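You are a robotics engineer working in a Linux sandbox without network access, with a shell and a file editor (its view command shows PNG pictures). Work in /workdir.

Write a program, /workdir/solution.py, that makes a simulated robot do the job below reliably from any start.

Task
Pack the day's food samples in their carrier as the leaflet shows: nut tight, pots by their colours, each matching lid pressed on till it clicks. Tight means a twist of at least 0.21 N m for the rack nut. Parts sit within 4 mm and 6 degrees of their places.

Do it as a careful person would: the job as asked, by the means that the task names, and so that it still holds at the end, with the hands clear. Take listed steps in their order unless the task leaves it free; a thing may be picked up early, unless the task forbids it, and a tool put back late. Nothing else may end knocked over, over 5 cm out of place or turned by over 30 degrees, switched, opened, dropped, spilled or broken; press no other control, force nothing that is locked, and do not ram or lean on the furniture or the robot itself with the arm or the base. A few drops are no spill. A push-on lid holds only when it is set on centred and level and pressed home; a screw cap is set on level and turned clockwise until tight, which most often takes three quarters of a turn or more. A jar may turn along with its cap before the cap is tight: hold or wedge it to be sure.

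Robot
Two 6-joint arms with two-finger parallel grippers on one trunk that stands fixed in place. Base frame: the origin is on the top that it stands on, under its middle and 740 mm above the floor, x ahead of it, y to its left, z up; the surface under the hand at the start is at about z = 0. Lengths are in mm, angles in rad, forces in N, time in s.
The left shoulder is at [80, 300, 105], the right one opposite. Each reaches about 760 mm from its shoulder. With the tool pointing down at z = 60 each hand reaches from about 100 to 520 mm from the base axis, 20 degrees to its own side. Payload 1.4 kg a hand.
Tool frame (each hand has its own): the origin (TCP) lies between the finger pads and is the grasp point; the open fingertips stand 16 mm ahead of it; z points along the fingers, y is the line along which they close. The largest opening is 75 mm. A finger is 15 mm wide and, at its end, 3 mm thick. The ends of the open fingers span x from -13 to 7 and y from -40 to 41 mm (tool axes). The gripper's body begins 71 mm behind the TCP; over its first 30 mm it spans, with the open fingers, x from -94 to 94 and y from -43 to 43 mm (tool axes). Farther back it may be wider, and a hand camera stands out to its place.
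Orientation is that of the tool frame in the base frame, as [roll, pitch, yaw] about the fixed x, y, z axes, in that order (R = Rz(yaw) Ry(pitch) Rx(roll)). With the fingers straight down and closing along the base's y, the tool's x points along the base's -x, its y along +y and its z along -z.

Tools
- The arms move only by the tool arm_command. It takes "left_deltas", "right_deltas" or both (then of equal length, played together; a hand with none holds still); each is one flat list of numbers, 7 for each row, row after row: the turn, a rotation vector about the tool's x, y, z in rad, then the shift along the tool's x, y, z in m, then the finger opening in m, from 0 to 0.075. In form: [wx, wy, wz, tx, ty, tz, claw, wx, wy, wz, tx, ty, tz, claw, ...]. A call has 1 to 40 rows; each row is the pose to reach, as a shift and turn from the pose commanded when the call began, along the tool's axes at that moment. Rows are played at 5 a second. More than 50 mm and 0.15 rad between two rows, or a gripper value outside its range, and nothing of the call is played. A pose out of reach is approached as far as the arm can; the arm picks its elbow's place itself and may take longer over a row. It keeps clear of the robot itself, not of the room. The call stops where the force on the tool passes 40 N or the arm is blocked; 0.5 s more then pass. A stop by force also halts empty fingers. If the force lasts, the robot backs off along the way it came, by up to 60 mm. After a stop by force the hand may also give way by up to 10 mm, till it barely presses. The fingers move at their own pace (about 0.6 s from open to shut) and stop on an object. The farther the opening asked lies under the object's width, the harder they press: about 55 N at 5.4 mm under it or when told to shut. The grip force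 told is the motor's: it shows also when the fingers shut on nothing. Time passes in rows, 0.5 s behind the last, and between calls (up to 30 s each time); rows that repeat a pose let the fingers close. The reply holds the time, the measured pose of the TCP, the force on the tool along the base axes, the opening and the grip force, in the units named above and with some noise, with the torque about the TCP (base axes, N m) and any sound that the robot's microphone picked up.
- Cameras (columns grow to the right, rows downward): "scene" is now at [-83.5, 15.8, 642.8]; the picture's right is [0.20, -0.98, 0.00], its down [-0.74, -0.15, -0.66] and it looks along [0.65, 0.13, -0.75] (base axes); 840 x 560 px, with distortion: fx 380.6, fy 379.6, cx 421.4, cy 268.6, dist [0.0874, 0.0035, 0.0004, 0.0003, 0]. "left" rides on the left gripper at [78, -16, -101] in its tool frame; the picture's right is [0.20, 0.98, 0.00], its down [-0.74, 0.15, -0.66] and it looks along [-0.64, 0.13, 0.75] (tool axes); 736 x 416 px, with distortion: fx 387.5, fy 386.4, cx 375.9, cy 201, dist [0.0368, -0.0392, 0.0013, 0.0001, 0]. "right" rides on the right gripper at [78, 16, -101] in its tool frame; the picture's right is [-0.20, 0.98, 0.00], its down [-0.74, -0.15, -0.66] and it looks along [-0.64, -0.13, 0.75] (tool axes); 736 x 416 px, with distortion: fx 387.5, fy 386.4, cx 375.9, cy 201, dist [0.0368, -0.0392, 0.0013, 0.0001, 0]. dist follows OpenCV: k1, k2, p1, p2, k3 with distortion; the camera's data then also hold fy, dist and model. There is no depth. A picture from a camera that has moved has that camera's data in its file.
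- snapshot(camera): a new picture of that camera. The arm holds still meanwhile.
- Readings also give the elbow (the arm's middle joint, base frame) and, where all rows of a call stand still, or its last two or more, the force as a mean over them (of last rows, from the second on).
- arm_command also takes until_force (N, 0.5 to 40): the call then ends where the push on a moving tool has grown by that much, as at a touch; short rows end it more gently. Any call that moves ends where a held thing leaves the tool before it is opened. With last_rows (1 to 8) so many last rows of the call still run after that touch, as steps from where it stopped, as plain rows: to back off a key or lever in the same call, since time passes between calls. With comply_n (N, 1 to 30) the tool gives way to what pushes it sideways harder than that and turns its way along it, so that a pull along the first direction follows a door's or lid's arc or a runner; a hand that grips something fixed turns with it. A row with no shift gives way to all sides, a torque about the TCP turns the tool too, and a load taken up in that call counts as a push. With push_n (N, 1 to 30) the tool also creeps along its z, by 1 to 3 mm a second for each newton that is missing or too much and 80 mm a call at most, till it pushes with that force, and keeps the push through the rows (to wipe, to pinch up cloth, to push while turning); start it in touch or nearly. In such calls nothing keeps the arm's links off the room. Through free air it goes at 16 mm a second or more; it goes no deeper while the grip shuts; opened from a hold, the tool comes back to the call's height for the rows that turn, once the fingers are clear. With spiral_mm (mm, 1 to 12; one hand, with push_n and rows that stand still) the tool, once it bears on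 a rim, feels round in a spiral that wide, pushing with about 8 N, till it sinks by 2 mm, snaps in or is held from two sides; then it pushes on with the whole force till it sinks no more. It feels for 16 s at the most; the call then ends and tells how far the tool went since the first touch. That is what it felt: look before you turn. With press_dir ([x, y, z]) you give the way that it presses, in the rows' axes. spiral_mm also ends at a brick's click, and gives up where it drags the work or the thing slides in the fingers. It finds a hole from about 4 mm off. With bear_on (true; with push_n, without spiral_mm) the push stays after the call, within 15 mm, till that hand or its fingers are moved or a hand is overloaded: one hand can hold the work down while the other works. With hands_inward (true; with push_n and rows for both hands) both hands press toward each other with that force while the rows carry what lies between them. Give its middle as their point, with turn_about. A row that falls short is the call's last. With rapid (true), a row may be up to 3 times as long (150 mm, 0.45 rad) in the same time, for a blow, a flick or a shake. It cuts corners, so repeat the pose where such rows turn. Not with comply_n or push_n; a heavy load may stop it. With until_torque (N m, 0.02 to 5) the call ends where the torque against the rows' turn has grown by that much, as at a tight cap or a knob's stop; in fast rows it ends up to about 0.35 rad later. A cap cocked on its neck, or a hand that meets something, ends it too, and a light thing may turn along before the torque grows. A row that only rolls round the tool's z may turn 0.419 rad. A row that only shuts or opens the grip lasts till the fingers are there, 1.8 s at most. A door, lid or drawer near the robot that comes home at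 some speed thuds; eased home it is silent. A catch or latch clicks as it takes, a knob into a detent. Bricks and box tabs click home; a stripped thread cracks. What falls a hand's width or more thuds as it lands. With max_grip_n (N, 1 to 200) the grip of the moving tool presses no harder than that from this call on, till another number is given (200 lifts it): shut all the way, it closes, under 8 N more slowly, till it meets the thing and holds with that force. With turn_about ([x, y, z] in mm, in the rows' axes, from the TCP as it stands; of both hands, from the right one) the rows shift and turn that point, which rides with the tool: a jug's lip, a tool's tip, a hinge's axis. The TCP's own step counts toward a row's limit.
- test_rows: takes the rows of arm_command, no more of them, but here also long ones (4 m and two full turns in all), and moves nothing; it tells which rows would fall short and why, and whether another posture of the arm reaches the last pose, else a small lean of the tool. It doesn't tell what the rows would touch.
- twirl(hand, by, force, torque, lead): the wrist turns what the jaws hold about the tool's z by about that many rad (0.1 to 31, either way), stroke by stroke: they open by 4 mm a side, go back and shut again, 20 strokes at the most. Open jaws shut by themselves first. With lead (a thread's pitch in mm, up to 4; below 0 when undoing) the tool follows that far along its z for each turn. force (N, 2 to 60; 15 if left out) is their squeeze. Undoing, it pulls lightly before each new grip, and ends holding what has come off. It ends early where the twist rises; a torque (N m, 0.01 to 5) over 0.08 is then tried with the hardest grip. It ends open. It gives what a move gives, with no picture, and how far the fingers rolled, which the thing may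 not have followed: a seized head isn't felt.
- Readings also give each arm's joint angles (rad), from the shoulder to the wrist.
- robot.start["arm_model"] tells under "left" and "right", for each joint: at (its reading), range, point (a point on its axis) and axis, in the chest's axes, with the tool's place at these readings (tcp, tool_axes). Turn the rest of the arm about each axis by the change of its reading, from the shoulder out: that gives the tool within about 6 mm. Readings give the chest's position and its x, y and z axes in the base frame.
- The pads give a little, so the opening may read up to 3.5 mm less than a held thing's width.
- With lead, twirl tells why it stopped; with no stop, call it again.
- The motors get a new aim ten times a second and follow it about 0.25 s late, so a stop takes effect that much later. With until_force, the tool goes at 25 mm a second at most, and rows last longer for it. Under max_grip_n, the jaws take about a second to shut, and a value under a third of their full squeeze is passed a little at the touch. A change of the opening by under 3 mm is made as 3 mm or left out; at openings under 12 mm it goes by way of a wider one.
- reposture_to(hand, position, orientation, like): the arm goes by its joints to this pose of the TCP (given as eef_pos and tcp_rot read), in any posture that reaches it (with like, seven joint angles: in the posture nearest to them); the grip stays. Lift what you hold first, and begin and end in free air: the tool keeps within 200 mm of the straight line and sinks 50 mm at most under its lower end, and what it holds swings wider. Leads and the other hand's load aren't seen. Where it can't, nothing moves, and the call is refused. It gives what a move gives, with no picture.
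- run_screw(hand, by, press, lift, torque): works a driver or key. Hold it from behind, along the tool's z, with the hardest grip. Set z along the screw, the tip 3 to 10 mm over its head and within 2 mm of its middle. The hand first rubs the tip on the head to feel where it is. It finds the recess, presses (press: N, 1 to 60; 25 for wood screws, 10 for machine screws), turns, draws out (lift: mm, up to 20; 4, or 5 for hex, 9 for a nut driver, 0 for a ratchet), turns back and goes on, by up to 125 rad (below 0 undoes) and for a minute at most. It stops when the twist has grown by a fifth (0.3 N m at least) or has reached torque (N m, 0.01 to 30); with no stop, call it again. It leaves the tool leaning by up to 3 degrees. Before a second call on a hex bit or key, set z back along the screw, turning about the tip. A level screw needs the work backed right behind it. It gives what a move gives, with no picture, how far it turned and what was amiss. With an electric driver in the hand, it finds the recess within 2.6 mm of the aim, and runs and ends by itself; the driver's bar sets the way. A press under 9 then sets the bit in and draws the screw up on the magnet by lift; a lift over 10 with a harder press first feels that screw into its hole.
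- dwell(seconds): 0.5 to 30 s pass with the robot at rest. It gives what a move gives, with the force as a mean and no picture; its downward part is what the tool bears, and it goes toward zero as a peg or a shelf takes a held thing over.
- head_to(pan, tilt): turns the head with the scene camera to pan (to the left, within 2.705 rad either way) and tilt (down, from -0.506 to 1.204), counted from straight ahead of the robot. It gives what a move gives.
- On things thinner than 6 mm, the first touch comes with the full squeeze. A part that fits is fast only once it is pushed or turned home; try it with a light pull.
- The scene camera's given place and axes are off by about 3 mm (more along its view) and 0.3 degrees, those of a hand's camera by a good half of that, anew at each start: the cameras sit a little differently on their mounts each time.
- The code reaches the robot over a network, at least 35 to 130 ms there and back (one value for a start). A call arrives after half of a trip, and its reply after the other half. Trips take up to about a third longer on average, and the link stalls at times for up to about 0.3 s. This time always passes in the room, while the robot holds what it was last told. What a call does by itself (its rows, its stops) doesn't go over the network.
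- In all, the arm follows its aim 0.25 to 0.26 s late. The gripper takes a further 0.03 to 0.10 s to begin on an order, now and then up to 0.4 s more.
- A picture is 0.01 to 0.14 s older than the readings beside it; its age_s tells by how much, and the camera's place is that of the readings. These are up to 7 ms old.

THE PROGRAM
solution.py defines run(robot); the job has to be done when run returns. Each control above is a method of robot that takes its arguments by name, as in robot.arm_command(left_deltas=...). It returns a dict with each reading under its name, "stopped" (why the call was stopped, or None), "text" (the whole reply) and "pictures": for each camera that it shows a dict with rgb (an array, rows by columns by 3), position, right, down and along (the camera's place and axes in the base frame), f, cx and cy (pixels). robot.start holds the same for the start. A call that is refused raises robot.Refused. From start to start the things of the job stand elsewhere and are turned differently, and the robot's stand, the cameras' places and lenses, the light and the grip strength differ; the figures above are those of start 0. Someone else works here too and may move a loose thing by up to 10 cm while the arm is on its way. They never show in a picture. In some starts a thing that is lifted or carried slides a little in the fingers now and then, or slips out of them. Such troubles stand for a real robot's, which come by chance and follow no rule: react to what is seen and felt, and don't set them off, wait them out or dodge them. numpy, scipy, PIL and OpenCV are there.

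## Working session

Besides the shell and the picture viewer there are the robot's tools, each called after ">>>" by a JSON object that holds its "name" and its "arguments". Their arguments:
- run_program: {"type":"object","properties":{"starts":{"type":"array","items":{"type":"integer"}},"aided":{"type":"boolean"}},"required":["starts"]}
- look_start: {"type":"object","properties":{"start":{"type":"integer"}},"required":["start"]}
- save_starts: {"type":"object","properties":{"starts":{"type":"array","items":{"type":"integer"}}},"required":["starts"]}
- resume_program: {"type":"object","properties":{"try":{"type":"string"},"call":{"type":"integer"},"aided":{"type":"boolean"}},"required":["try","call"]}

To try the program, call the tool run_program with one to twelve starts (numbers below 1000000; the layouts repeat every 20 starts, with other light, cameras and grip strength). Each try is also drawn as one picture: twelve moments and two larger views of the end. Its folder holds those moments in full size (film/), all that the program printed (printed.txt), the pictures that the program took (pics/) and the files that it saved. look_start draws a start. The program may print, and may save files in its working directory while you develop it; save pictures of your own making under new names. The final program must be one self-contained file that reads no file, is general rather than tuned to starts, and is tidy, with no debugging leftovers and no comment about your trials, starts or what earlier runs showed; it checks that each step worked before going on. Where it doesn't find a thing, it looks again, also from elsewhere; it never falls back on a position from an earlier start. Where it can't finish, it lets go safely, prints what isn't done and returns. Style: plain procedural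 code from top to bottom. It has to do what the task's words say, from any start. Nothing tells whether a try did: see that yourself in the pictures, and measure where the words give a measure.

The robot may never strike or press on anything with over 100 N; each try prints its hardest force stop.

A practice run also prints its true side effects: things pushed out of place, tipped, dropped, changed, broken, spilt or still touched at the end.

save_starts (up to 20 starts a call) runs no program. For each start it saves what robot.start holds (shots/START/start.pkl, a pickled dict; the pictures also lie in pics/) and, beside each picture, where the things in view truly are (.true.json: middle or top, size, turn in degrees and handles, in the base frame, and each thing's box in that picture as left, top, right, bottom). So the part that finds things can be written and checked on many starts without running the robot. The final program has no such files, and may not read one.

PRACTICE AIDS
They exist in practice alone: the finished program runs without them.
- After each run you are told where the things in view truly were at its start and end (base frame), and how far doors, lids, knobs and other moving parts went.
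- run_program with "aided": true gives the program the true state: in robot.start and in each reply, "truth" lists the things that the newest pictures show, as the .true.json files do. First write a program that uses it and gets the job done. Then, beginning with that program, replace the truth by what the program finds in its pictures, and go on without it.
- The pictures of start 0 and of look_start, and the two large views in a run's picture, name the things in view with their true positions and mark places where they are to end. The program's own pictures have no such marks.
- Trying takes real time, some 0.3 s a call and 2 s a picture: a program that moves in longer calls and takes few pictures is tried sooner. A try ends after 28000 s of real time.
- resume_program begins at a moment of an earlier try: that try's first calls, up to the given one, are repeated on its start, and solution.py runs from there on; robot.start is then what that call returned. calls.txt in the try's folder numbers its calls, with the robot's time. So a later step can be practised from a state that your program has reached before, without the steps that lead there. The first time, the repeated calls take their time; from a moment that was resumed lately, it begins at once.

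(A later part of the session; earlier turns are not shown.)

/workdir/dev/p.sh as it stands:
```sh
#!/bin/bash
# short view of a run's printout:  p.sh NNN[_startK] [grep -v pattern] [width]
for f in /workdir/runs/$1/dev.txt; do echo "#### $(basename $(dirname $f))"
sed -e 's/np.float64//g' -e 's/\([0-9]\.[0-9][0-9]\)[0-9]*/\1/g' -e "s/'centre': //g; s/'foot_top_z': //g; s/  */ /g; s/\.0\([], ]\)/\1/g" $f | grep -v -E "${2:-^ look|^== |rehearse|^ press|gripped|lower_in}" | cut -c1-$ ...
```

>>> {"name": "run_program", "arguments": {"starts": [41,42,45,33,34,35,36,37], "aided": true}}

```text
start 41: the program ran to its end; ended at 1242 s after 491 calls; force stops 0; side effects: none; picture: runs/031_start41/film.png
truly, at the start (base frame, mm): sample carrier middle [279.0, 32.0, 53.0], turned -84.0 degrees; cold pack middle [171.0, 272.0, 15.0], turned -90.0 degrees; cold pack middle [243.0, 272.0, 15.0], turned -90.0 degrees; pot rack middle [353.0, 271.0, 33.0], turned -90.0 degrees; lentil sample pot middle [333.0, -289.0, 37.0], turned -88.0 degrees; omelette sample pot middle [200.0, -215.0, 37.0], turned -88.0 degrees; salad sample pot middle [330.0, -209.0, 37.0], turned -88.0 degrees; custard sample pot middle [203.0, -295.0, 37.0], turned -88.0 degrees; rack nut middle [212.0, -159.0, 11.0], turned 38.0 degrees; red pot lid middle [291.0, -143.0, 10.0], turned 170.0 degrees; blue pot lid middle [397.0, -156.0, 10.0], turned -88.0 degrees; green pot lid middle [420.0, -254.0, 10.0], turned 82.0 degrees; yellow pot lid middle [267.0, -257.0, 10.0], turned -88.0 degrees; cold pack tray middle [283.0, 271.0, 6.0], turned -90.0 degrees; sample pot tray middle [305.0, -220.0, 5.0], turned -88.0 degrees; teal t-shirt middle [407.0, 509.0, 48.0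], its own corners (two of the hem, then the upper outer ends) [[416.0, 415.0, 8.0], [389.0, 519.0, 6.0], [536.0, 428.0, 16.0], [348.0, 440.0, 5.0]], the middle of its top edge [440.0, 619.0, 9.0], 12% lying open
truly, at the end (base frame, mm): sample carrier middle [279.0, 32.0, 53.0], turned -84.0 degrees; cold pack middle [238.0, 27.0, 21.0], turned -84.0 degrees; cold pack middle [318.0, 37.0, 21.0], turned 96.0 degrees; pot rack middle [279.0, 31.0, 71.0], turned -84.0 degrees; lentil sample pot middle [313.0, 81.0, 65.0], turned -34.0 degrees; omelette sample pot middle [322.0, -11.0, 65.0], turned -153.0 degrees; salad sample pot middle [234.0, 73.0, 65.0], turned 61.0 degrees; custard sample pot middle [245.0, -19.0, 65.0], turned -6.0 degrees; rack nut middle [279.0, 32.0, 98.0], turned 28.0 degrees; red pot lid middle [313.0, 81.0, 97.0], turned 134.0 degrees; blue pot lid middle [322.0, -11.0, 97.0], turned -103.0 degrees; green pot lid middle [234.0, 73.0, 97.0], turned 145.0 degrees; yellow pot lid middle [245.0, -19.0, 97.0], turned -32.0 degrees; red napkin middle [273.0, -495.0, 25.0], its own corners [[220.0, -403.0, 6.0], [220.0, -548.0, 7.0], [300.0, -587.0, 49.0], [334.0, -407.0, 6.0]], 35% lying open; cane basket middle [245.0, -478.0, 20.0], turned -90.0 degrees; teal t-shirt middle [407.0, 509.0, 48.0], its own corners (two of the hem, then the upper outer ends) [[416.0, 415.0, 8.0], [389.0, 519.0, 6.0], [536.0, 428.0, 16.0], [348.0, 440.0, 5.0]], the middle of its top edge [440.0, 619.0, 9.0], 12% lying open

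start 42: the program ran to its end; ended at 3519 s after 1056 calls; force stops 0; side effects: none; picture: runs/031_start42/film.png
truly, at the start (base frame, mm): sample carrier middle [363.0, 102.0, 53.0], turned -3.0 degrees; cold pack middle [246.0, 349.0, 15.0], turned -83.0 degrees; cold pack middle [318.0, 357.0, 15.0], turned -83.0 degrees; pot rack middle [427.0, 370.0, 33.0], turned -83.0 degrees; lentil sample pot middle [375.0, -205.0, 37.0], turned -91.0 degrees; omelette sample pot middle [246.0, -122.0, 37.0], turned -91.0 degrees; salad sample pot middle [376.0, -125.0, 37.0], turned -91.0 degrees; custard sample pot middle [245.0, -201.0, 37.0], turned -91.0 degrees; rack nut middle [248.0, -57.0, 11.0], turned -91.0 degrees; red pot lid middle [312.0, -83.0, 10.0], turned -91.0 degrees; blue pot lid middle [470.0, -59.0, 10.0], turned -128.0 degrees; green pot lid middle [444.0, -206.0, 10.0], turned -91.0 degrees; yellow pot lid middle [310.0, -168.0, 10.0], turned -91.0 degrees; cold pack tray middle [358.0, 362.0, 6.0], turned -83.0 degrees; red napkin middle [323.0, -395.0, 25.0], its own corners [[270.0, -303.0, 6.0], [270.0, -448.0, 7.0], [350.0, -487.0, 49.0], [384.0, -307.0, 6.0]], 35% lying open; cane basket middle [295.0, -378.0, 20.0], turned -90.0 degrees
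truly, at the end (base frame, mm): sample carrier middle [363.0, 102.0, 53.0], turned -3.0 degrees; cold pack middle [367.0, 142.0, 21.0], turned -3.0 degrees; cold pack middle [360.0, 61.0, 21.0], turned 177.0 degrees; pot rack middle [364.0, 102.0, 71.0], turned -3.0 degrees; lentil sample pot middle [401.0, -200.0, 26.0], turned 172.0 degrees; omelette sample pot middle [411.0, 138.0, 65.0], turned -30.0 degrees; salad sample pot middle [376.0, -125.0, 37.0], turned -91.0 degrees; custard sample pot middle [245.0, -201.0, 37.0], turned -91.0 degrees; rack nut middle [363.0, 102.0, 98.0], turned -121.0 degrees; red pot lid middle [312.0, -83.0, 10.0], turned -91.0 degrees; blue pot lid middle [470.0, -59.0, 10.0], turned -128.0 degrees; green pot lid middle [448.0, -207.0, 10.0], turned -92.0 degrees; yellow pot lid middle [310.0, -168.0, 10.0], turned -91.0 degrees; red napkin middle [323.0, -395.0, 25.0], its own corners [[270.0, -303.0, 6.0], [270.0, -448.0, 7.0], [350.0, -487.0, 49.0], [384.0, -307.0, 6.0]], 35% lying open; cane basket middle [295.0, -378.0, 20.0], turned -90.0 degrees; cold pack tray middle [358.0, 362.0, 6.0], turned -83.0 degrees

start 45: the program ran to its end; ended at 1064 s after 216 calls; force stops 0; side effects: none; picture: runs/031_start45/film.png
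truly, at the start (base frame, mm): sample carrier middle [258.0, 10.0, 53.0], turned -96.0 degrees; cold pack middle [186.0, 266.0, 15.0], turned -94.0 degrees; cold pack middle [258.0, 261.0, 15.0], turned -94.0 degrees; pot rack middle [367.0, 254.0, 33.0], turned -94.0 degrees; lentil sample pot middle [340.0, -300.0, 37.0], turned -90.0 degrees; omelette sample pot middle [210.0, -220.0, 37.0], turned -90.0 degrees; salad sample pot middle [340.0, -220.0, 37.0], turned -90.0 degrees; custard sample pot middle [210.0, -300.0, 37.0], turned -90.0 degrees; rack nut middle [210.0, -155.0, 11.0], turned -90.0 degrees; red pot lid middle [275.0, -180.0, 10.0], turned -90.0 degrees; blue pot lid middle [410.0, -170.0, 10.0], turned -90.0 degrees; green pot lid middle [410.0, -300.0, 10.0], turned -90.0 degrees; yellow pot lid middle [275.0, -265.0, 10.0], turned -90.0 degrees; cold pack tray middle [298.0, 259.0, 6.0], turned -94.0 degrees; sample pot tray middle [315.0, -230.0, 5.0], turned -90.0 degrees; teal t-shirt middle [407.0, 509.0, 48.0], its own corners (two of the hem, then the upper outer ends) [[416.0, 415.0, 8.0], [389.0, 519.0, 6.0], [536.0, 428.0, 16.0], [348.0, 440.0, 5.0]], the middle of its top edge [440.0, 619.0, 9.0], 12% lying open
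truly, at the end (base frame, mm): sample carrier middle [258.0, 10.0, 53.0], turned -96.0 degrees; cold pack middle [190.0, 262.0, 15.0], turned -94.0 degrees; cold pack middle [261.0, 262.0, 15.0], turned -94.0 degrees; pot rack middle [367.0, 254.0, 33.0], turned -94.0 degrees; lentil sample pot middle [340.0, -300.0, 37.0], turned -90.0 degrees; omelette sample pot middle [210.0, -220.0, 37.0], turned -90.0 degrees; salad sample pot middle [340.0, -220.0, 37.0], turned -90.0 degrees; custard sample pot middle [210.0, -300.0, 37.0], turned -90.0 degrees; rack nut middle [210.0, -155.0, 11.0], turned -90.0 degrees; red pot lid middle [275.0, -180.0, 10.0], turned -90.0 degrees; blue pot lid middle [410.0, -170.0, 10.0], turned -90.0 degrees; green pot lid middle [410.0, -300.0, 10.0], turned -90.0 degrees; yellow pot lid middle [275.0, -265.0, 10.0], turned -90.0 degrees; red napkin middle [273.0, -495.0, 25.0], its own corners [[220.0, -403.0, 6.0], [220.0, -548.0, 7.0], [300.0, -587.0, 49.0], [334.0, -407.0, 6.0]], 35% lying open; cane basket middle [245.0, -478.0, 20.0], turned -90.0 degrees; teal t-shirt middle [407.0, 509.0, 48.0], its own corners (two of the hem, then the upper outer ends) [[416.0, 415.0, 8.0], [389.0, 519.0, 6.0], [536.0, 428.0, 16.0], [348.0, 440.0, 5.0]], the middle of its top edge [440.0, 619.0, 9.0], 12% lying open

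start 33: the program ran to its end; ended at 3706 s after 1224 calls; force stops 0; side effects: none; picture: runs/031_start33/film.png
truly, at the start (base frame, mm): sample carrier middle [263.0, -19.0, 53.0], turned 98.0 degrees; cold pack middle [153.0, 220.0, 15.0], turned -90.0 degrees; cold pack middle [225.0, 220.0, 15.0], turned -90.0 degrees; pot rack middle [335.0, 220.0, 33.0], turned -90.0 degrees; lentil sample pot middle [290.0, -350.0, 37.0], turned -90.0 degrees; omelette sample pot middle [160.0, -270.0, 37.0], turned -90.0 degrees; salad sample pot middle [290.0, -270.0, 37.0], turned -90.0 degrees; rack nut middle [160.0, -205.0, 11.0], turned -90.0 degrees; red pot lid middle [225.0, -230.0, 10.0], turned -90.0 degrees; blue pot lid middle [370.0, -198.0, 10.0], turned 1.0 degrees; green pot lid middle [360.0, -350.0, 10.0], turned -90.0 degrees; yellow pot lid middle [225.0, -315.0, 10.0], turned -90.0 degrees; sample pot tray middle [265.0, -280.0, 5.0], turned -90.0 degrees; teal t-shirt middle [357.0, 459.0, 48.0], its own corners (two of the hem, then the upper outer ends) [[366.0, 365.0, 8.0], [339.0, 469.0, 6.0], [486.0, 378.0, 16.0], [298.0, 390.0, 5.0]], the middle of its top edge [390.0, 569.0, 9.0], 12% lying open; cold pack tray middle [265.0, 220.0, 6.0], turned -90.0 degrees; laundry basket middle [380.0, 467.0, 43.0], turned -90.0 degrees
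truly, at the end (base frame, mm): sample carrier middle [263.0, -19.0, 53.0], turned 98.0 degrees; cold pack middle [224.0, -26.0, 21.0], turned -82.0 degrees; cold pack middle [304.0, -15.0, 21.0], turned -82.0 degrees; pot rack middle [264.0, -19.0, 71.0], turned -82.0 degrees; lentil sample pot middle [290.0, -350.0, 37.0], turned -90.0 degrees; omelette sample pot middle [183.0, -255.0, 37.0], turned -103.0 degrees; salad sample pot middle [290.0, -270.0, 37.0], turned -90.0 degrees; custard sample pot middle [296.0, 33.0, 65.0], turned 121.0 degrees; rack nut middle [263.0, -19.0, 98.0], turned -176.0 degrees; red pot lid middle [229.0, -226.0, 10.0], turned -91.0 degrees; blue pot lid middle [370.0, -198.0, 10.0], turned 1.0 degrees; green pot lid middle [360.0, -350.0, 10.0], turned -90.0 degrees; yellow pot lid middle [225.0, -314.0, 10.0], turned -90.0 degrees; red napkin middle [223.0, -545.0, 25.0], its own corners [[170.0, -453.0, 6.0], [170.0, -598.0, 7.0], [250.0, -637.0, 49.0], [284.0, -457.0, 6.0]], 35% lying open; cane basket middle [195.0, -528.0, 20.0], turned -90.0 degrees; teal t-shirt middle [357.0, 459.0, 48.0], its own corners (two of the hem, then the upper outer ends) [[366.0, 365.0, 8.0], [339.0, 469.0, 6.0], [486.0, 378.0, 16.0], [298.0, 390.0, 5.0]], the middle of its top edge [390.0, 569.0, 9.0], 12% lying open

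start 34: the program ran to its end; ended at 1330 s after 505 calls; force stops 0; side effects: none; picture: runs/031_start34/film.png
truly, at the start (base frame, mm): sample carrier middle [303.0, 17.0, 53.0], turned -97.0 degrees; cold pack middle [203.0, 270.0, 15.0], turned -90.0 degrees; cold pack middle [275.0, 270.0, 15.0], turned -90.0 degrees; pot rack middle [385.0, 270.0, 33.0], turned -90.0 degrees; lentil sample pot middle [334.0, -306.0, 37.0], turned -94.0 degrees; omelette sample pot middle [211.0, -216.0, 37.0], turned -94.0 degrees; salad sample pot middle [341.0, -226.0, 37.0], turned -94.0 degrees; custard sample pot middle [205.0, -295.0, 37.0], turned -94.0 degrees; rack nut middle [216.0, -151.0, 11.0], turned -94.0 degrees; red pot lid middle [279.0, -181.0, 10.0], turned -94.0 degrees; blue pot lid middle [436.0, -169.0, 10.0], turned -34.0 degrees; green pot lid middle [415.0, -267.0, 10.0], turned 177.0 degrees; yellow pot lid middle [272.0, -266.0, 10.0], turned -94.0 degrees; cold pack tray middle [315.0, 270.0, 6.0], turned -90.0 degrees; sample pot tray middle [315.0, -234.0, 5.0], turned -94.0 degrees; teal t-shirt middle [407.0, 509.0, 48.0], its own corners (two of the hem, then the upper outer ends) [[416.0, 415.0, 8.0], [389.0, 519.0, 6.0], [536.0, 428.0, 16.0], [348.0, 440.0, 5.0]], the middle of its top edge [440.0, 619.0, 9.0], 12% lying open
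truly, at the end (base frame, mm): sample carrier middle [303.0, 17.0, 53.0], turned -97.0 degrees; cold pack middle [264.0, 20.0, 21.0], turned -97.0 degrees; cold pack middle [344.0, 12.0, 21.0], turned -97.0 degrees; pot rack middle [303.0, 17.0, 71.0], turned -97.0 degrees; lentil sample pot middle [348.0, 57.0, 65.0], turned -30.0 degrees; omelette sample pot middle [338.0, -33.0, 65.0], turned 174.0 degrees; salad sample pot middle [268.0, 67.0, 65.0], turned 66.0 degrees; custard sample pot middle [259.0, -24.0, 65.0], turned -25.0 degrees; rack nut middle [303.0, 17.0, 98.0], turned -123.0 degrees; red pot lid middle [348.0, 57.0, 97.0], turned -56.0 degrees; blue pot lid middle [338.0, -33.0, 97.0], turned -3.0 degrees; green pot lid middle [268.0, 67.0, 97.0], turned -144.0 degrees; yellow pot lid middle [259.0, -24.0, 97.0], turned 24.0 degrees; red napkin middle [273.0, -495.0, 25.0], its own corners [[220.0, -403.0, 6.0], [220.0, -548.0, 7.0], [300.0, -587.0, 49.0], [334.0, -407.0, 6.0]], 35% lying open; cane basket middle [245.0, -478.0, 20.0], turned -90.0 degrees; teal t-shirt middle [407.0, 509.0, 48.0], its own corners (two of the hem, then the upper outer ends) [[416.0, 415.0, 8.0], [389.0, 519.0, 6.0], [536.0, 428.0, 16.0], [348.0, 440.0, 5.0]], the middle of its top edge [440.0, 619.0, 9.0], 12% lying open

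start 35: the program ran to its end; ended at 1489 s after 551 calls; force stops 0; side effects: none; picture: runs/031_start35/film.png
truly, at the start (base frame, mm): sample carrier middle [381.0, 19.0, 53.0], turned -178.0 degrees; cold pack middle [231.0, 268.0, 15.0], turned -88.0 degrees; cold pack middle [303.0, 270.0, 15.0], turned -88.0 degrees; pot rack middle [413.0, 275.0, 33.0], turned -88.0 degrees; lentil sample pot middle [382.0, -288.0, 37.0], turned -85.0 degrees; omelette sample pot middle [245.0, -219.0, 37.0], turned -85.0 degrees; salad sample pot middle [375.0, -208.0, 37.0], turned -85.0 degrees; custard sample pot middle [252.0, -299.0, 37.0], turned -85.0 degrees; rack nut middle [240.0, -154.0, 11.0], turned -85.0 degrees; red pot lid middle [307.0, -174.0, 10.0], turned -85.0 degrees; blue pot lid middle [440.0, -152.0, 10.0], turned -85.0 degrees; green pot lid middle [452.0, -281.0, 10.0], turned -85.0 degrees; yellow pot lid middle [314.0, -258.0, 10.0], turned -85.0 degrees; cold pack tray middle [343.0, 272.0, 6.0], turned -88.0 degrees; sample pot tray middle [351.0, -220.0, 5.0], turned -85.0 degrees; teal t-shirt middle [457.0, 509.0, 48.0], its own corners (two of the hem, then the upper outer ends) [[466.0, 415.0, 8.0], [439.0, 519.0, 6.0], [586.0, 428.0, 16.0], [398.0, 440.0, 5.0]], the middle of its top edge [490.0, 619.0, 9.0], 12% lying open
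truly, at the end (base frame, mm): sample carrier middle [381.0, 19.0, 53.0], turned -178.0 degrees; cold pack middle [379.0, 58.0, 21.0], turned 2.0 degrees; pot rack middle [381.0, 19.0, 71.0], turned -179.0 degrees; lentil sample pot middle [428.0, -19.0, 65.0], turned 94.0 degrees; omelette sample pot middle [335.0, -23.0, 65.0], turned 97.0 degrees; salad sample pot middle [427.0, 61.0, 65.0], turned -31.0 degrees; custard sample pot middle [334.0, 57.0, 65.0], turned -94.0 degrees; rack nut middle [381.0, 19.0, 98.0], turned -140.0 degrees; red pot lid middle [428.0, -19.0, 97.0], turned -32.0 degrees; blue pot lid middle [335.0, -23.0, 97.0], turned -142.0 degrees; green pot lid middle [427.0, 61.0, 97.0], turned -120.0 degrees; yellow pot lid middle [334.0, 57.0, 97.0], turned -50.0 degrees; cane basket middle [295.0, -478.0, 20.0], turned -90.0 degrees; red napkin middle [323.0, -495.0, 25.0], its own corners [[270.0, -403.0, 6.0], [270.0, -548.0, 7.0], [350.0, -587.0, 49.0], [384.0, -407.0, 6.0]], 35% lying open; teal t-shirt middle [457.0, 509.0, 48.0], its own corners (two of the hem, then the upper outer ends) [[466.0, 415.0, 8.0], [439.0, 519.0, 6.0], [586.0, 428.0, 16.0], [398.0, 440.0, 5.0]], the middle of its top edge [490.0, 619.0, 9.0], 12% lying open; laundry basket middle [480.0, 517.0, 43.0], turned -90.0 degrees

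start 36: the program ran to its end; ended at 1318 s after 507 calls; force stops 0; side effects: none; picture: runs/031_start36/film.png
truly, at the start (base frame, mm): sample carrier middle [233.0, 27.0, 53.0], turned -95.0 degrees; cold pack middle [203.0, 270.0, 15.0], turned -90.0 degrees; cold pack middle [275.0, 270.0, 15.0], turned -90.0 degrees; pot rack middle [385.0, 270.0, 33.0], turned -90.0 degrees; lentil sample pot middle [340.0, -300.0, 37.0], turned -90.0 degrees; omelette sample pot middle [210.0, -220.0, 37.0], turned -90.0 degrees; salad sample pot middle [340.0, -220.0, 37.0], turned -90.0 degrees; custard sample pot middle [210.0, -300.0, 37.0], turned -90.0 degrees; rack nut middle [210.0, -155.0, 11.0], turned -90.0 degrees; red pot lid middle [275.0, -180.0, 10.0], turned -90.0 degrees; blue pot lid middle [432.0, -174.0, 10.0], turned -54.0 degrees; green pot lid middle [410.0, -300.0, 10.0], turned -90.0 degrees; yellow pot lid middle [275.0, -265.0, 10.0], turned -90.0 degrees; cold pack tray middle [315.0, 270.0, 6.0], turned -90.0 degrees; sample pot tray middle [315.0, -230.0, 5.0], turned -90.0 degrees; teal t-shirt middle [407.0, 509.0, 48.0], its own corners (two of the hem, then the upper outer ends) [[416.0, 415.0, 8.0], [389.0, 519.0, 6.0], [536.0, 428.0, 16.0], [348.0, 440.0, 5.0]], the middle of its top edge [440.0, 619.0, 9.0], 12% lying open
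truly, at the end (base frame, mm): sample carrier middle [233.0, 27.0, 53.0], turned -95.0 degrees; cold pack middle [194.0, 30.0, 21.0], turned -95.0 degrees; cold pack middle [272.0, 22.0, 21.0], turned -95.0 degrees; pot rack middle [233.0, 27.0, 71.0], turned -95.0 degrees; lentil sample pot middle [276.0, 68.0, 65.0], turned -30.0 degrees; omelette sample pot middle [268.0, -23.0, 65.0], turned -153.0 degrees; salad sample pot middle [197.0, 76.0, 65.0], turned -24.0 degrees; custard sample pot middle [189.0, -16.0, 65.0], turned -9.0 degrees; rack nut middle [233.0, 27.0, 98.0], turned -104.0 degrees; red pot lid middle [276.0, 68.0, 97.0], turned -47.0 degrees; blue pot lid middle [268.0, -23.0, 97.0], turned 4.0 degrees; green pot lid middle [197.0, 76.0, 97.0], turned 54.0 degrees; yellow pot lid middle [189.0, -16.0, 97.0], turned -120.0 degrees; red napkin middle [273.0, -495.0, 25.0], its own corners [[220.0, -403.0, 6.0], [220.0, -548.0, 7.0], [300.0, -587.0, 49.0], [334.0, -407.0, 6.0]], 35% lying open; cane basket middle [245.0, -478.0, 20.0], turned -90.0 degrees; teal t-shirt middle [407.0, 509.0, 48.0], its own corners (two of the hem, then the upper outer ends) [[416.0, 415.0, 8.0], [389.0, 519.0, 6.0], [536.0, 428.0, 16.0], [348.0, 440.0, 5.0]], the middle of its top edge [440.0, 619.0, 9.0], 12% lying open

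start 37: the program ran to its end; ended at 1424 s after 518 calls; force stops 0; side effects: none; picture: runs/031_start37/film.png
truly, at the start (base frame, mm): sample carrier middle [263.0, 18.0, 53.0], turned -91.0 degrees; cold pack middle [184.0, 268.0, 15.0], turned -94.0 degrees; cold pack middle [256.0, 263.0, 15.0], turned -94.0 degrees; pot rack middle [366.0, 255.0, 33.0], turned -94.0 degrees; lentil sample pot middle [334.0, -299.0, 37.0], turned -89.0 degrees; omelette sample pot middle [202.0, -222.0, 37.0], turned -89.0 degrees; salad sample pot middle [332.0, -219.0, 37.0], turned -89.0 degrees; custard sample pot middle [204.0, -302.0, 37.0], turned -89.0 degrees; rack nut middle [201.0, -157.0, 11.0], turned -89.0 degrees; red pot lid middle [266.0, -180.0, 10.0], turned -89.0 degrees; blue pot lid middle [401.0, -167.0, 10.0], turned -89.0 degrees; green pot lid middle [423.0, -243.0, 10.0], turned -73.0 degrees; yellow pot lid middle [268.0, -265.0, 10.0], turned -89.0 degrees; cold pack tray middle [296.0, 260.0, 6.0], turned -94.0 degrees; sample pot tray middle [307.0, -229.0, 5.0], turned -89.0 degrees; teal t-shirt middle [407.0, 509.0, 48.0], its own corners (two of the hem, then the upper outer ends) [[416.0, 415.0, 8.0], [389.0, 519.0, 6.0], [536.0, 428.0, 16.0], [348.0, 440.0, 5.0]], the middle of its top edge [440.0, 619.0, 9.0], 12% lying open
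truly, at the end (base frame, mm): sample carrier middle [166.0, 16.0, 53.0], turned -92.0 degrees; cold pack middle [206.0, 14.0, 21.0], turned -92.0 degrees; cold pack middle [127.0, 18.0, 21.0], turned -92.0 degrees; pot rack middle [166.0, 17.0, 71.0], turned -92.0 degrees; lentil sample pot middle [206.0, 60.0, 65.0], turned -11.0 degrees; omelette sample pot middle [204.0, -31.0, 65.0], turned -115.0 degrees; salad sample pot middle [128.0, 63.0, 65.0], turned -22.0 degrees; custard sample pot middle [125.0, -29.0, 65.0], turned -15.0 degrees; rack nut middle [166.0, 16.0, 98.0], turned -109.0 degrees; red pot lid middle [206.0, 60.0, 97.0], turned -3.0 degrees; blue pot lid middle [204.0, -31.0, 97.0], turned -89.0 degrees; green pot lid middle [128.0, 63.0, 97.0], turned 25.0 degrees; yellow pot lid middle [125.0, -29.0, 97.0], turned 4.0 degrees; red napkin middle [273.0, -495.0, 25.0], its own corners [[220.0, -403.0, 6.0], [220.0, -548.0, 7.0], [300.0, -587.0, 49.0], [334.0, -407.0, 6.0]], 35% lying open; cane basket middle [245.0, -478.0, 20.0], turned -90.0 degrees; teal t-shirt middle [407.0, 509.0, 48.0], its own corners (two of the hem, then the upper outer ends) [[416.0, 415.0, 8.0], [389.0, 519.0, 6.0], [536.0, 428.0, 16.0], [348.0, 440.0, 5.0]], the middle of its top edge [440.0, 619.0, 9.0], 12% lying open
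```

```bash
cd /workdir; cat > dev/s.sh <<'E'
#!/bin/bash
# only the unusual lines of a run
/workdir/dev/p.sh $1 '^ look|^== |rehearse|gripped|lower_in|^ press|heard: snap$| SITS |^PLAN.*[0-9] $|^ twists|^ carrier:|^TIGHTEN|^JIGGLE.* 2$|^dropped|slipped out|^FIND|^ nut: .*z\[91' ${2:-150} | uniq -c | sed 's/^ *1 //' | awk -v m=${3:-30} '/^####/{n=0} n++<m || /^END|^Not done|packed/'
E
dev/s.sh '031*' 130 26
```

```text
#### 031_start33
PLAN cold pack 2 left open 68 lean -10 shift 32 z26 pick r143 h -40 put r197 h -56 cost 7.1 tip 0 top 75 RELAY
DROP yellow pot row 11 of 40 at [ 198. -362. 34.]
JIGGLE yellow pot 4
STUCK yellow pot
 yellow pot: true [148, -346] z[4, 70] yaw -88 tilt 0 est [ 152.6 -354.8 26.8] yaw 125.7
 placed [-352.8 198.4 -17.3] tilt 2.5 NOT SEATED yellow pot: true [148, -346] z[4, 70] yaw -88 tilt 0
DROP blue pot row 11 of 40 at [ 198. -250. 43.]
     15 the blue pot is nowhere to be seen
Not done: the pots, the lids
END calls 1224 t 3706.2 cpu 456
#### 031_start34
 blue pot: true [211, -216] z[4, 70] yaw -94 tilt 0 est [ 213.9 -216.3 3.8] yaw 145.1
DROP rack row 9 of 24 at [388. 194. 99.]
 rack: true [392, 244] z[12, 53] yaw -91 tilt 0 est [392.2 245.4 11.9] yaw 89.1
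DROP green pot row 7 of 40 at [ 321. -223. 34.]
JIGGLE green pot 4
STUCK green pot
 green pot: true [345, -229] z[4, 70] yaw -94 tilt 0 est [ 342.4 -228.1 31.2] yaw 155.5
 placed [287.8 102.6 -10.7] tilt 4.1 NOT SEATED green pot: true [345, -229] z[4, 70] yaw -94 tilt 0
NOTICED ['green pot']
the green pot has moved
DROP yellow lid row 8 of 33 at [ 294. -240. 43.]
 yellow lid: true [282, -260] z[4, 16] yaw -93 tilt 0 est [ 282.2 -260.9 4.3] yaw 145.1
The carrier is packed.
END calls 505 t 1329.7 cpu 143
#### 031_start35
JIGGLE cold pack 1 4
STUCK cold pack 1
 cold pack 1: true [382, -22] z[42, 66] yaw 2 tilt 1 est [382.2 -21.1 42.9] yaw -178.3
JIGGLE cold pack 1 4
DROP red pot row 6 of 28 at [ 406. -279. 35.]
 red pot: true [390, -295] z[4, 70] yaw -104 tilt 0 est [ 390.4 -292.7 3.8] yaw 149.1
DROP yellow pot row 7 of 40 at [ 285. -294. 35.]
 yellow pot: true [268, -303] z[4, 70] yaw -90 tilt 0 est [ 266.5 -303.2 4.5] yaw 140.2
DROP blue pot row 7 of 26 at [ 277. -194. 32.]
 blue pot: true [254, -216] z[4, 70] yaw -85 tilt 0 est [ 254.5 -216.1 4.2] yaw 149.2
DROP red lid row 7 of 21 at [ 348. -141. 62.]
 red lid: true [309, -171] z[4, 16] yaw -85 tilt 0 est [ 309.8 -170.6 3.9] yaw 158.0
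DROP blue lid row 11 of 21 at [396. -69. 106.]
 blue lid: true [438, -132] z[4, 16] yaw -81 tilt 0 est [ 439.2 -132. 3.6] yaw 166.7
PLAN green lid right open 64 lean 0 shift -0 z18 pick r393 h 78 put r281 h -6 cost 6.8 tip 0 top 45 RELAY
 placed [1.3 2.3 1.1] tilt 1 NOT SEATED green lid: true [308, -173] z[4, 16] yaw -144 tilt 0
The carrier is packed.
END calls 551 t 1489 cpu 161
#### 031_start36
DROP cold pack 1 row 14 of 31 at [303. 155. 70.]
 cold pack 1: true [299, 206] z[10, 40] yaw -91 tilt 10 est [302.9 207.6 14. ] yaw 89.1
DROP rack row 11 of 23 at [343. 145. 120.]
 rack: true [368, 202] z[4, 95] yaw -92 tilt 14 est [369.9 198.3 29.3] yaw 88.1
DROP nut row 7 of 21 at [ 238. -111. 79.]
 nut: true [216, -150] z[4, 18] yaw -84 tilt 0 est [ 217.2 -148.7 4.2] yaw 157.0
DROP yellow lid row 11 of 34 at [ 287. -204. 56.]
 yellow lid: true [290, -244] z[4, 16] yaw -85 tilt 0 est [ 289.6 -243.9 3.8] yaw 148.9
The carrier is packed.
END calls 507 t 1318.3 cpu 131
#### 031_start37
NOTICED ['carrier']
DROP cold pack 1 row 18 of 35 at [232. 125. 72.]
NOTICED ['cold pack 2']
 cold pack 1: true [256, 263] z[4, 26] yaw -94 tilt 0 est [262.8 264. 3.3] yaw 86.1
 cold pack 2: true [231, 184] z[26, 73] yaw -94 tilt 10 est [237. 183.1 38.9] yaw 85.4
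the cold pack 1 has swung in the fingers
 placed [-250.3 40.8 -6.4] tilt 0.5 NOT SEATED cold pack 1: true [256, 262] z[4, 26] yaw -94 tilt 0
the cold pack 2 has gone
 cold pack 2: true [207, 34] z[10, 77] yaw -88 tilt 17 est [213.6 37.7 33.2] yaw 93.3
DROP yellow lid row 6 of 31 at [ 280. -250. 37.]
 yellow lid: true [273, -264] z[4, 16] yaw -89 tilt 0 est [ 274.4 -266.5 5.1] yaw 142.1
The carrier is packed.
END calls 518 t 1424.1 cpu 158
#### 031_start41
DROP rack row 6 of 25 at [357. 255. 66.]
 rack: true [355, 270] z[12, 53] yaw -90 tilt 0 est [353.7 269.9 12.2] yaw 89.3
DROP nut row 18 of 21 at [277. 34. 136.]
 nut: true [268, -1] z[55, 69] yaw 40 tilt 0 est [265.7 0.2 54.9] yaw -179.7
DROP green pot row 6 of 40 at [ 312. -212. 19.]
 placed [290.7 65.6 -27.5] tilt 0.3 NOT SEATED green pot: true [330, -208] z[4, 70] yaw -89 tilt 0
DROP blue lid row 9 of 33 at [ 383. -119. 72.]
 blue lid: true [400, -143] z[4, 16] yaw -94 tilt 0 est [ 396.1 -144.1 3.3] yaw 163.6
The carrier is packed.
END calls 491 t 1242.1 cpu 125
#### 031_start42
DROP cold pack 1 row 9 of 40 at [275. 346. 46.]
 cold pack 1: true [253, 349] z[4, 26] yaw -84 tilt 0 est [253.1 351.5 3.8] yaw 96.1
DROP rack row 18 of 32 at [412. 189. 121.]
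 rack: true [426, 247] z[4, 100] yaw -129 tilt 17 est [428. 243.3 32.6] yaw 50.3
JIGGLE rack 4
DROP nut row 7 of 24 at [265. -30. 62.]
 nut: true [245, -52] z[4, 18] yaw -103 tilt 0 est [242.3 -51.4 3.8] yaw 166.9
DROP red pot row 18 of 40 at [ 365. -128. 84.]
     16 the red pot is nowhere to be seen
Not done: the pots, the lids
END calls 1056 t 3518.6 cpu 528
#### 031_start45
 blue pot: true [210, -220] z[4, 70] yaw -90 tilt 0 est [ 214.3 -221.1 3.4] yaw 145.3
DROP cold pack 1 row 6 of 40 at [268. 260. 34.]
 cold pack 1: true [261, 262] z[4, 26] yaw -94 tilt 0 est [259.4 264.3 4. ] yaw 86.8
DROP cold pack 2 row 8 of 35 at [219. 240. 46.]
the cold pack 2 is nowhere to be seen
 cold pack 2: true [261, 262] z[4, 26] yaw -94 tilt 0 est [260.8 265. 4.3] yaw 86.6
     15 there is no way to bring the cold pack 1 to its place
Not done: the cold packs, the rack, the nut, the pots, the lids
END calls 216 t 1063.7 cpu 637
```

```bash
cd /workdir; sed -n '/DROP blue pot/,$p' runs/031_start33/dev.txt | grep -E "search|nowhere|  look [0-9]" | head -40 | sed -E 's/(look [0-9]+ [a-z]+):.*(\| !*bpot[^|]*).*/\1 \2/; s/(look [0-9]+ [a-z]+):.*/\1/' | cut -c1-120 | paste - - | head -22; echo; sed -n '/DROP cold pack 2/,$p' runs/031_start45/dev.txt | grep -E "search|nowhere|  look [0-9]|NOTI|true" | head -46 | sed -E 's/(look [0-9]+ [a-z]+):.*( !*cp1[^|]*)(\| !*cp2[^|]*)?.*/\1 \2 \3/; s/(look [0-9]+ [a-z]+):.*( !*cp2[^|]*).*/\1 \2/; s/(look [0-9]+ [a-z]+):.*/\1/' | cut -c1-120
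```

```text
  look 320 scene	  look 323 scene
  look search scene blue pot True ['0.76/1.0', '0.72/1.0', '0.66/1.0']	  look 326 right
  look 328 right	  look 330 right
  look 332 right	  look search right blue pot False ['0.27/0.7', '0.10/0.8']
  look 334 right	  look search right blue pot False ['0.33/0.5', '0.23/0.5', '0.22/0.5']
  look 336 right	  look search right blue pot False ['0.15/1.0', '0.14/0.2', '0.12/0.7']
  look 338 right	  look search right blue pot False ['0.11/0.7', '0.07/1.0', '0.06/1.0']
  look 340 right	  look search right blue pot False ['0.18/0.9', '0.17/1.0', '0.15/1.0']
  look 342 right	  look search right blue pot True ['0.70/0.5', '0.59/0.5', '0.47/0.5']
  look 344 right	  look 346 right
  look 348 right	  look 350 right
  look search right blue pot False ['0.21/0.3', '0.08/0.9', '0.07/1.0']	  look 352 right
  look search right blue pot False ['0.18/0.9', '0.17/1.0', '0.16/1.0']	  look 354 right
  look search right blue pot False ['0.08/0.7']	  look 356 right
  look search right blue pot False ['0.27/1.0', '0.22/1.0', '0.10/0.6']	  look 360 left
  look search left blue pot True ['0.77/0.6', '0.74/0.6', '0.73/0.6']	  look 365 right
  look 367 right	  look 369 right
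  look 373 left	  look search left blue pot False ['0.53/0.3']
  look 375 left	  look search left blue pot False ['0.61/0.3', '0.42/0.6', '0.27/0.8']
  look 377 left	  look search left blue pot False ['0.28/0.6', '0.28/0.6', '0.27/0.6']

  look 78 scene  cp1 0.90/0.3 0.0,0.0  
  look search scene green pot True ['0.54/1.0', '0.53/1.0', '0.46/1.0']
  look 82 scene  cp1 0.89/1.0 0.0,0.0  
  look search scene cold pack 2 True ['0.76/1.0', '0.72/1.0', '0.62/1.0']
  look 84 left  cp1 1.00/0.7 0.3,0.1 
  look 86 left  cp1 1.00/0.6 0.1,0.0  
  look 88 left  cp1 1.00/0.8 0.0,0.0 
  look 90 left  cp1 1.00/1.0 0.1,0.0 
  look search left cold pack 2 False ['0.47/0.4', '0.46/0.4', '0.34/0.7']
  look 92 left  cp1 1.00/0.6 0.1,0.0  
  look search left cold pack 2 False ['0.40/0.5', '0.28/0.8', '0.22/0.6']
  look 94 left  cp1 1.00/0.4 0.2,0.0 
  look search left cold pack 2 False ['0.18/0.8', '0.16/0.6', '0.11/0.3']
  look 96 left  cp1 1.00/0.7 0.1,0.0 
  look search left cold pack 2 False ['0.46/0.4', '0.38/0.6', '0.25/0.9']
  look 98 left  cp1 1.00/0.7 0.2,0.0  
  look search left cold pack 2 False ['0.62/0.2', '0.60/0.8', '0.48/0.8']
  look 100 left
  look search left cold pack 2 False ['0.08/0.4', '0.04/0.6', '0.01/0.4']
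  look 102 left  cp1 1.00/0.4 0.1,0.0 
  look search left cold pack 2 False ['0.34/0.4', '0.13/0.7', '0.11/0.8']
  look 104 left  cp1 1.00/0.5 0.2,0.0 
  look search left cold pack 2 False ['0.32/0.7', '0.20/0.3', '0.16/0.6']
  look 106 left  cp1 1.00/0.7 0.0,0.0  
  look search left cold pack 2 False ['0.83/0.4', '0.67/0.2', '0.45/0.7']
  look 108 left
  look search left cold pack 2 False ['0.12/0.4', '0.10/0.3', '0.08/0.3']
  look 112 right  cp1 0.82/0.4 0.1,0.0  
  look search right cold pack 2 False ['1.00/0.1', '0.89/0.2', '0.89/0.2']
  look 114 right  cp1 1.00/0.4 0.1,0.0  
  look search right cold pack 2 True ['0.88/0.9', '0.86/0.9', '0.73/0.9']
  look 118 left  cp1 0.98/0.5 0.1,0.0 
  look 120 left  cp1 1.00/0.8 0.1,0.0 
  look 122 left  cp1 1.00/0.7 0.1,0.0 
  look 125 right  cp1 1.00/0.6 0.3,0.1  
  look search right cold pack 2 True ['0.98/0.5', '0.94/0.5', '0.86/0.5']
  look 128 left  cp1 1.00/0.5 0.1,0.0  | !!cp2 0.00/0.0 0.0,0.0
  look 130 left  !!cp2 0.00/0.0 0.0,0.0 
  look 132 left  cp1 1.00/0.3 0.0,0.0  | !!cp2 0.00/0.0 0.0,0.0 
  look 135 right
  look search right cold pack 2 False ['0.17/0.8', '0.17/0.7', '0.15/1.0']
  look 137 right
  look search right cold pack 2 False ['0.24/0.3', '0.17/0.3', '0.10/1.0']
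  look 139 right
  look search right cold pack 2 False ['0.16/0.5', '0.16/0.5', '0.10/0.6']
  look 141 right
```

```bash
cd /workdir; python3 dev/v.py 031_start33 326 328 330 >/dev/null; cp v/m.png v/m1.png; python3 dev/v.py 031_start45 84 86 88 >/dev/null; python3 - <<'E'
import cv2,numpy as np
a=cv2.imread('/workdir/v/m1.png');b=cv2.imread('/workdir/v/m.png');h,w=416,736
cut=lambda m:[m[:h,:w],m[:h,w:],m[h:,:w]]
cv2.imwrite('/workdir/v/m.png',cv2.resize(np.vstack([np.hstack(cut(a)),np.hstack(cut(b))]),None,fx=.65,fy=.65,interpolation=cv2.INTER_AREA))
E
```

```text
(no output)
```

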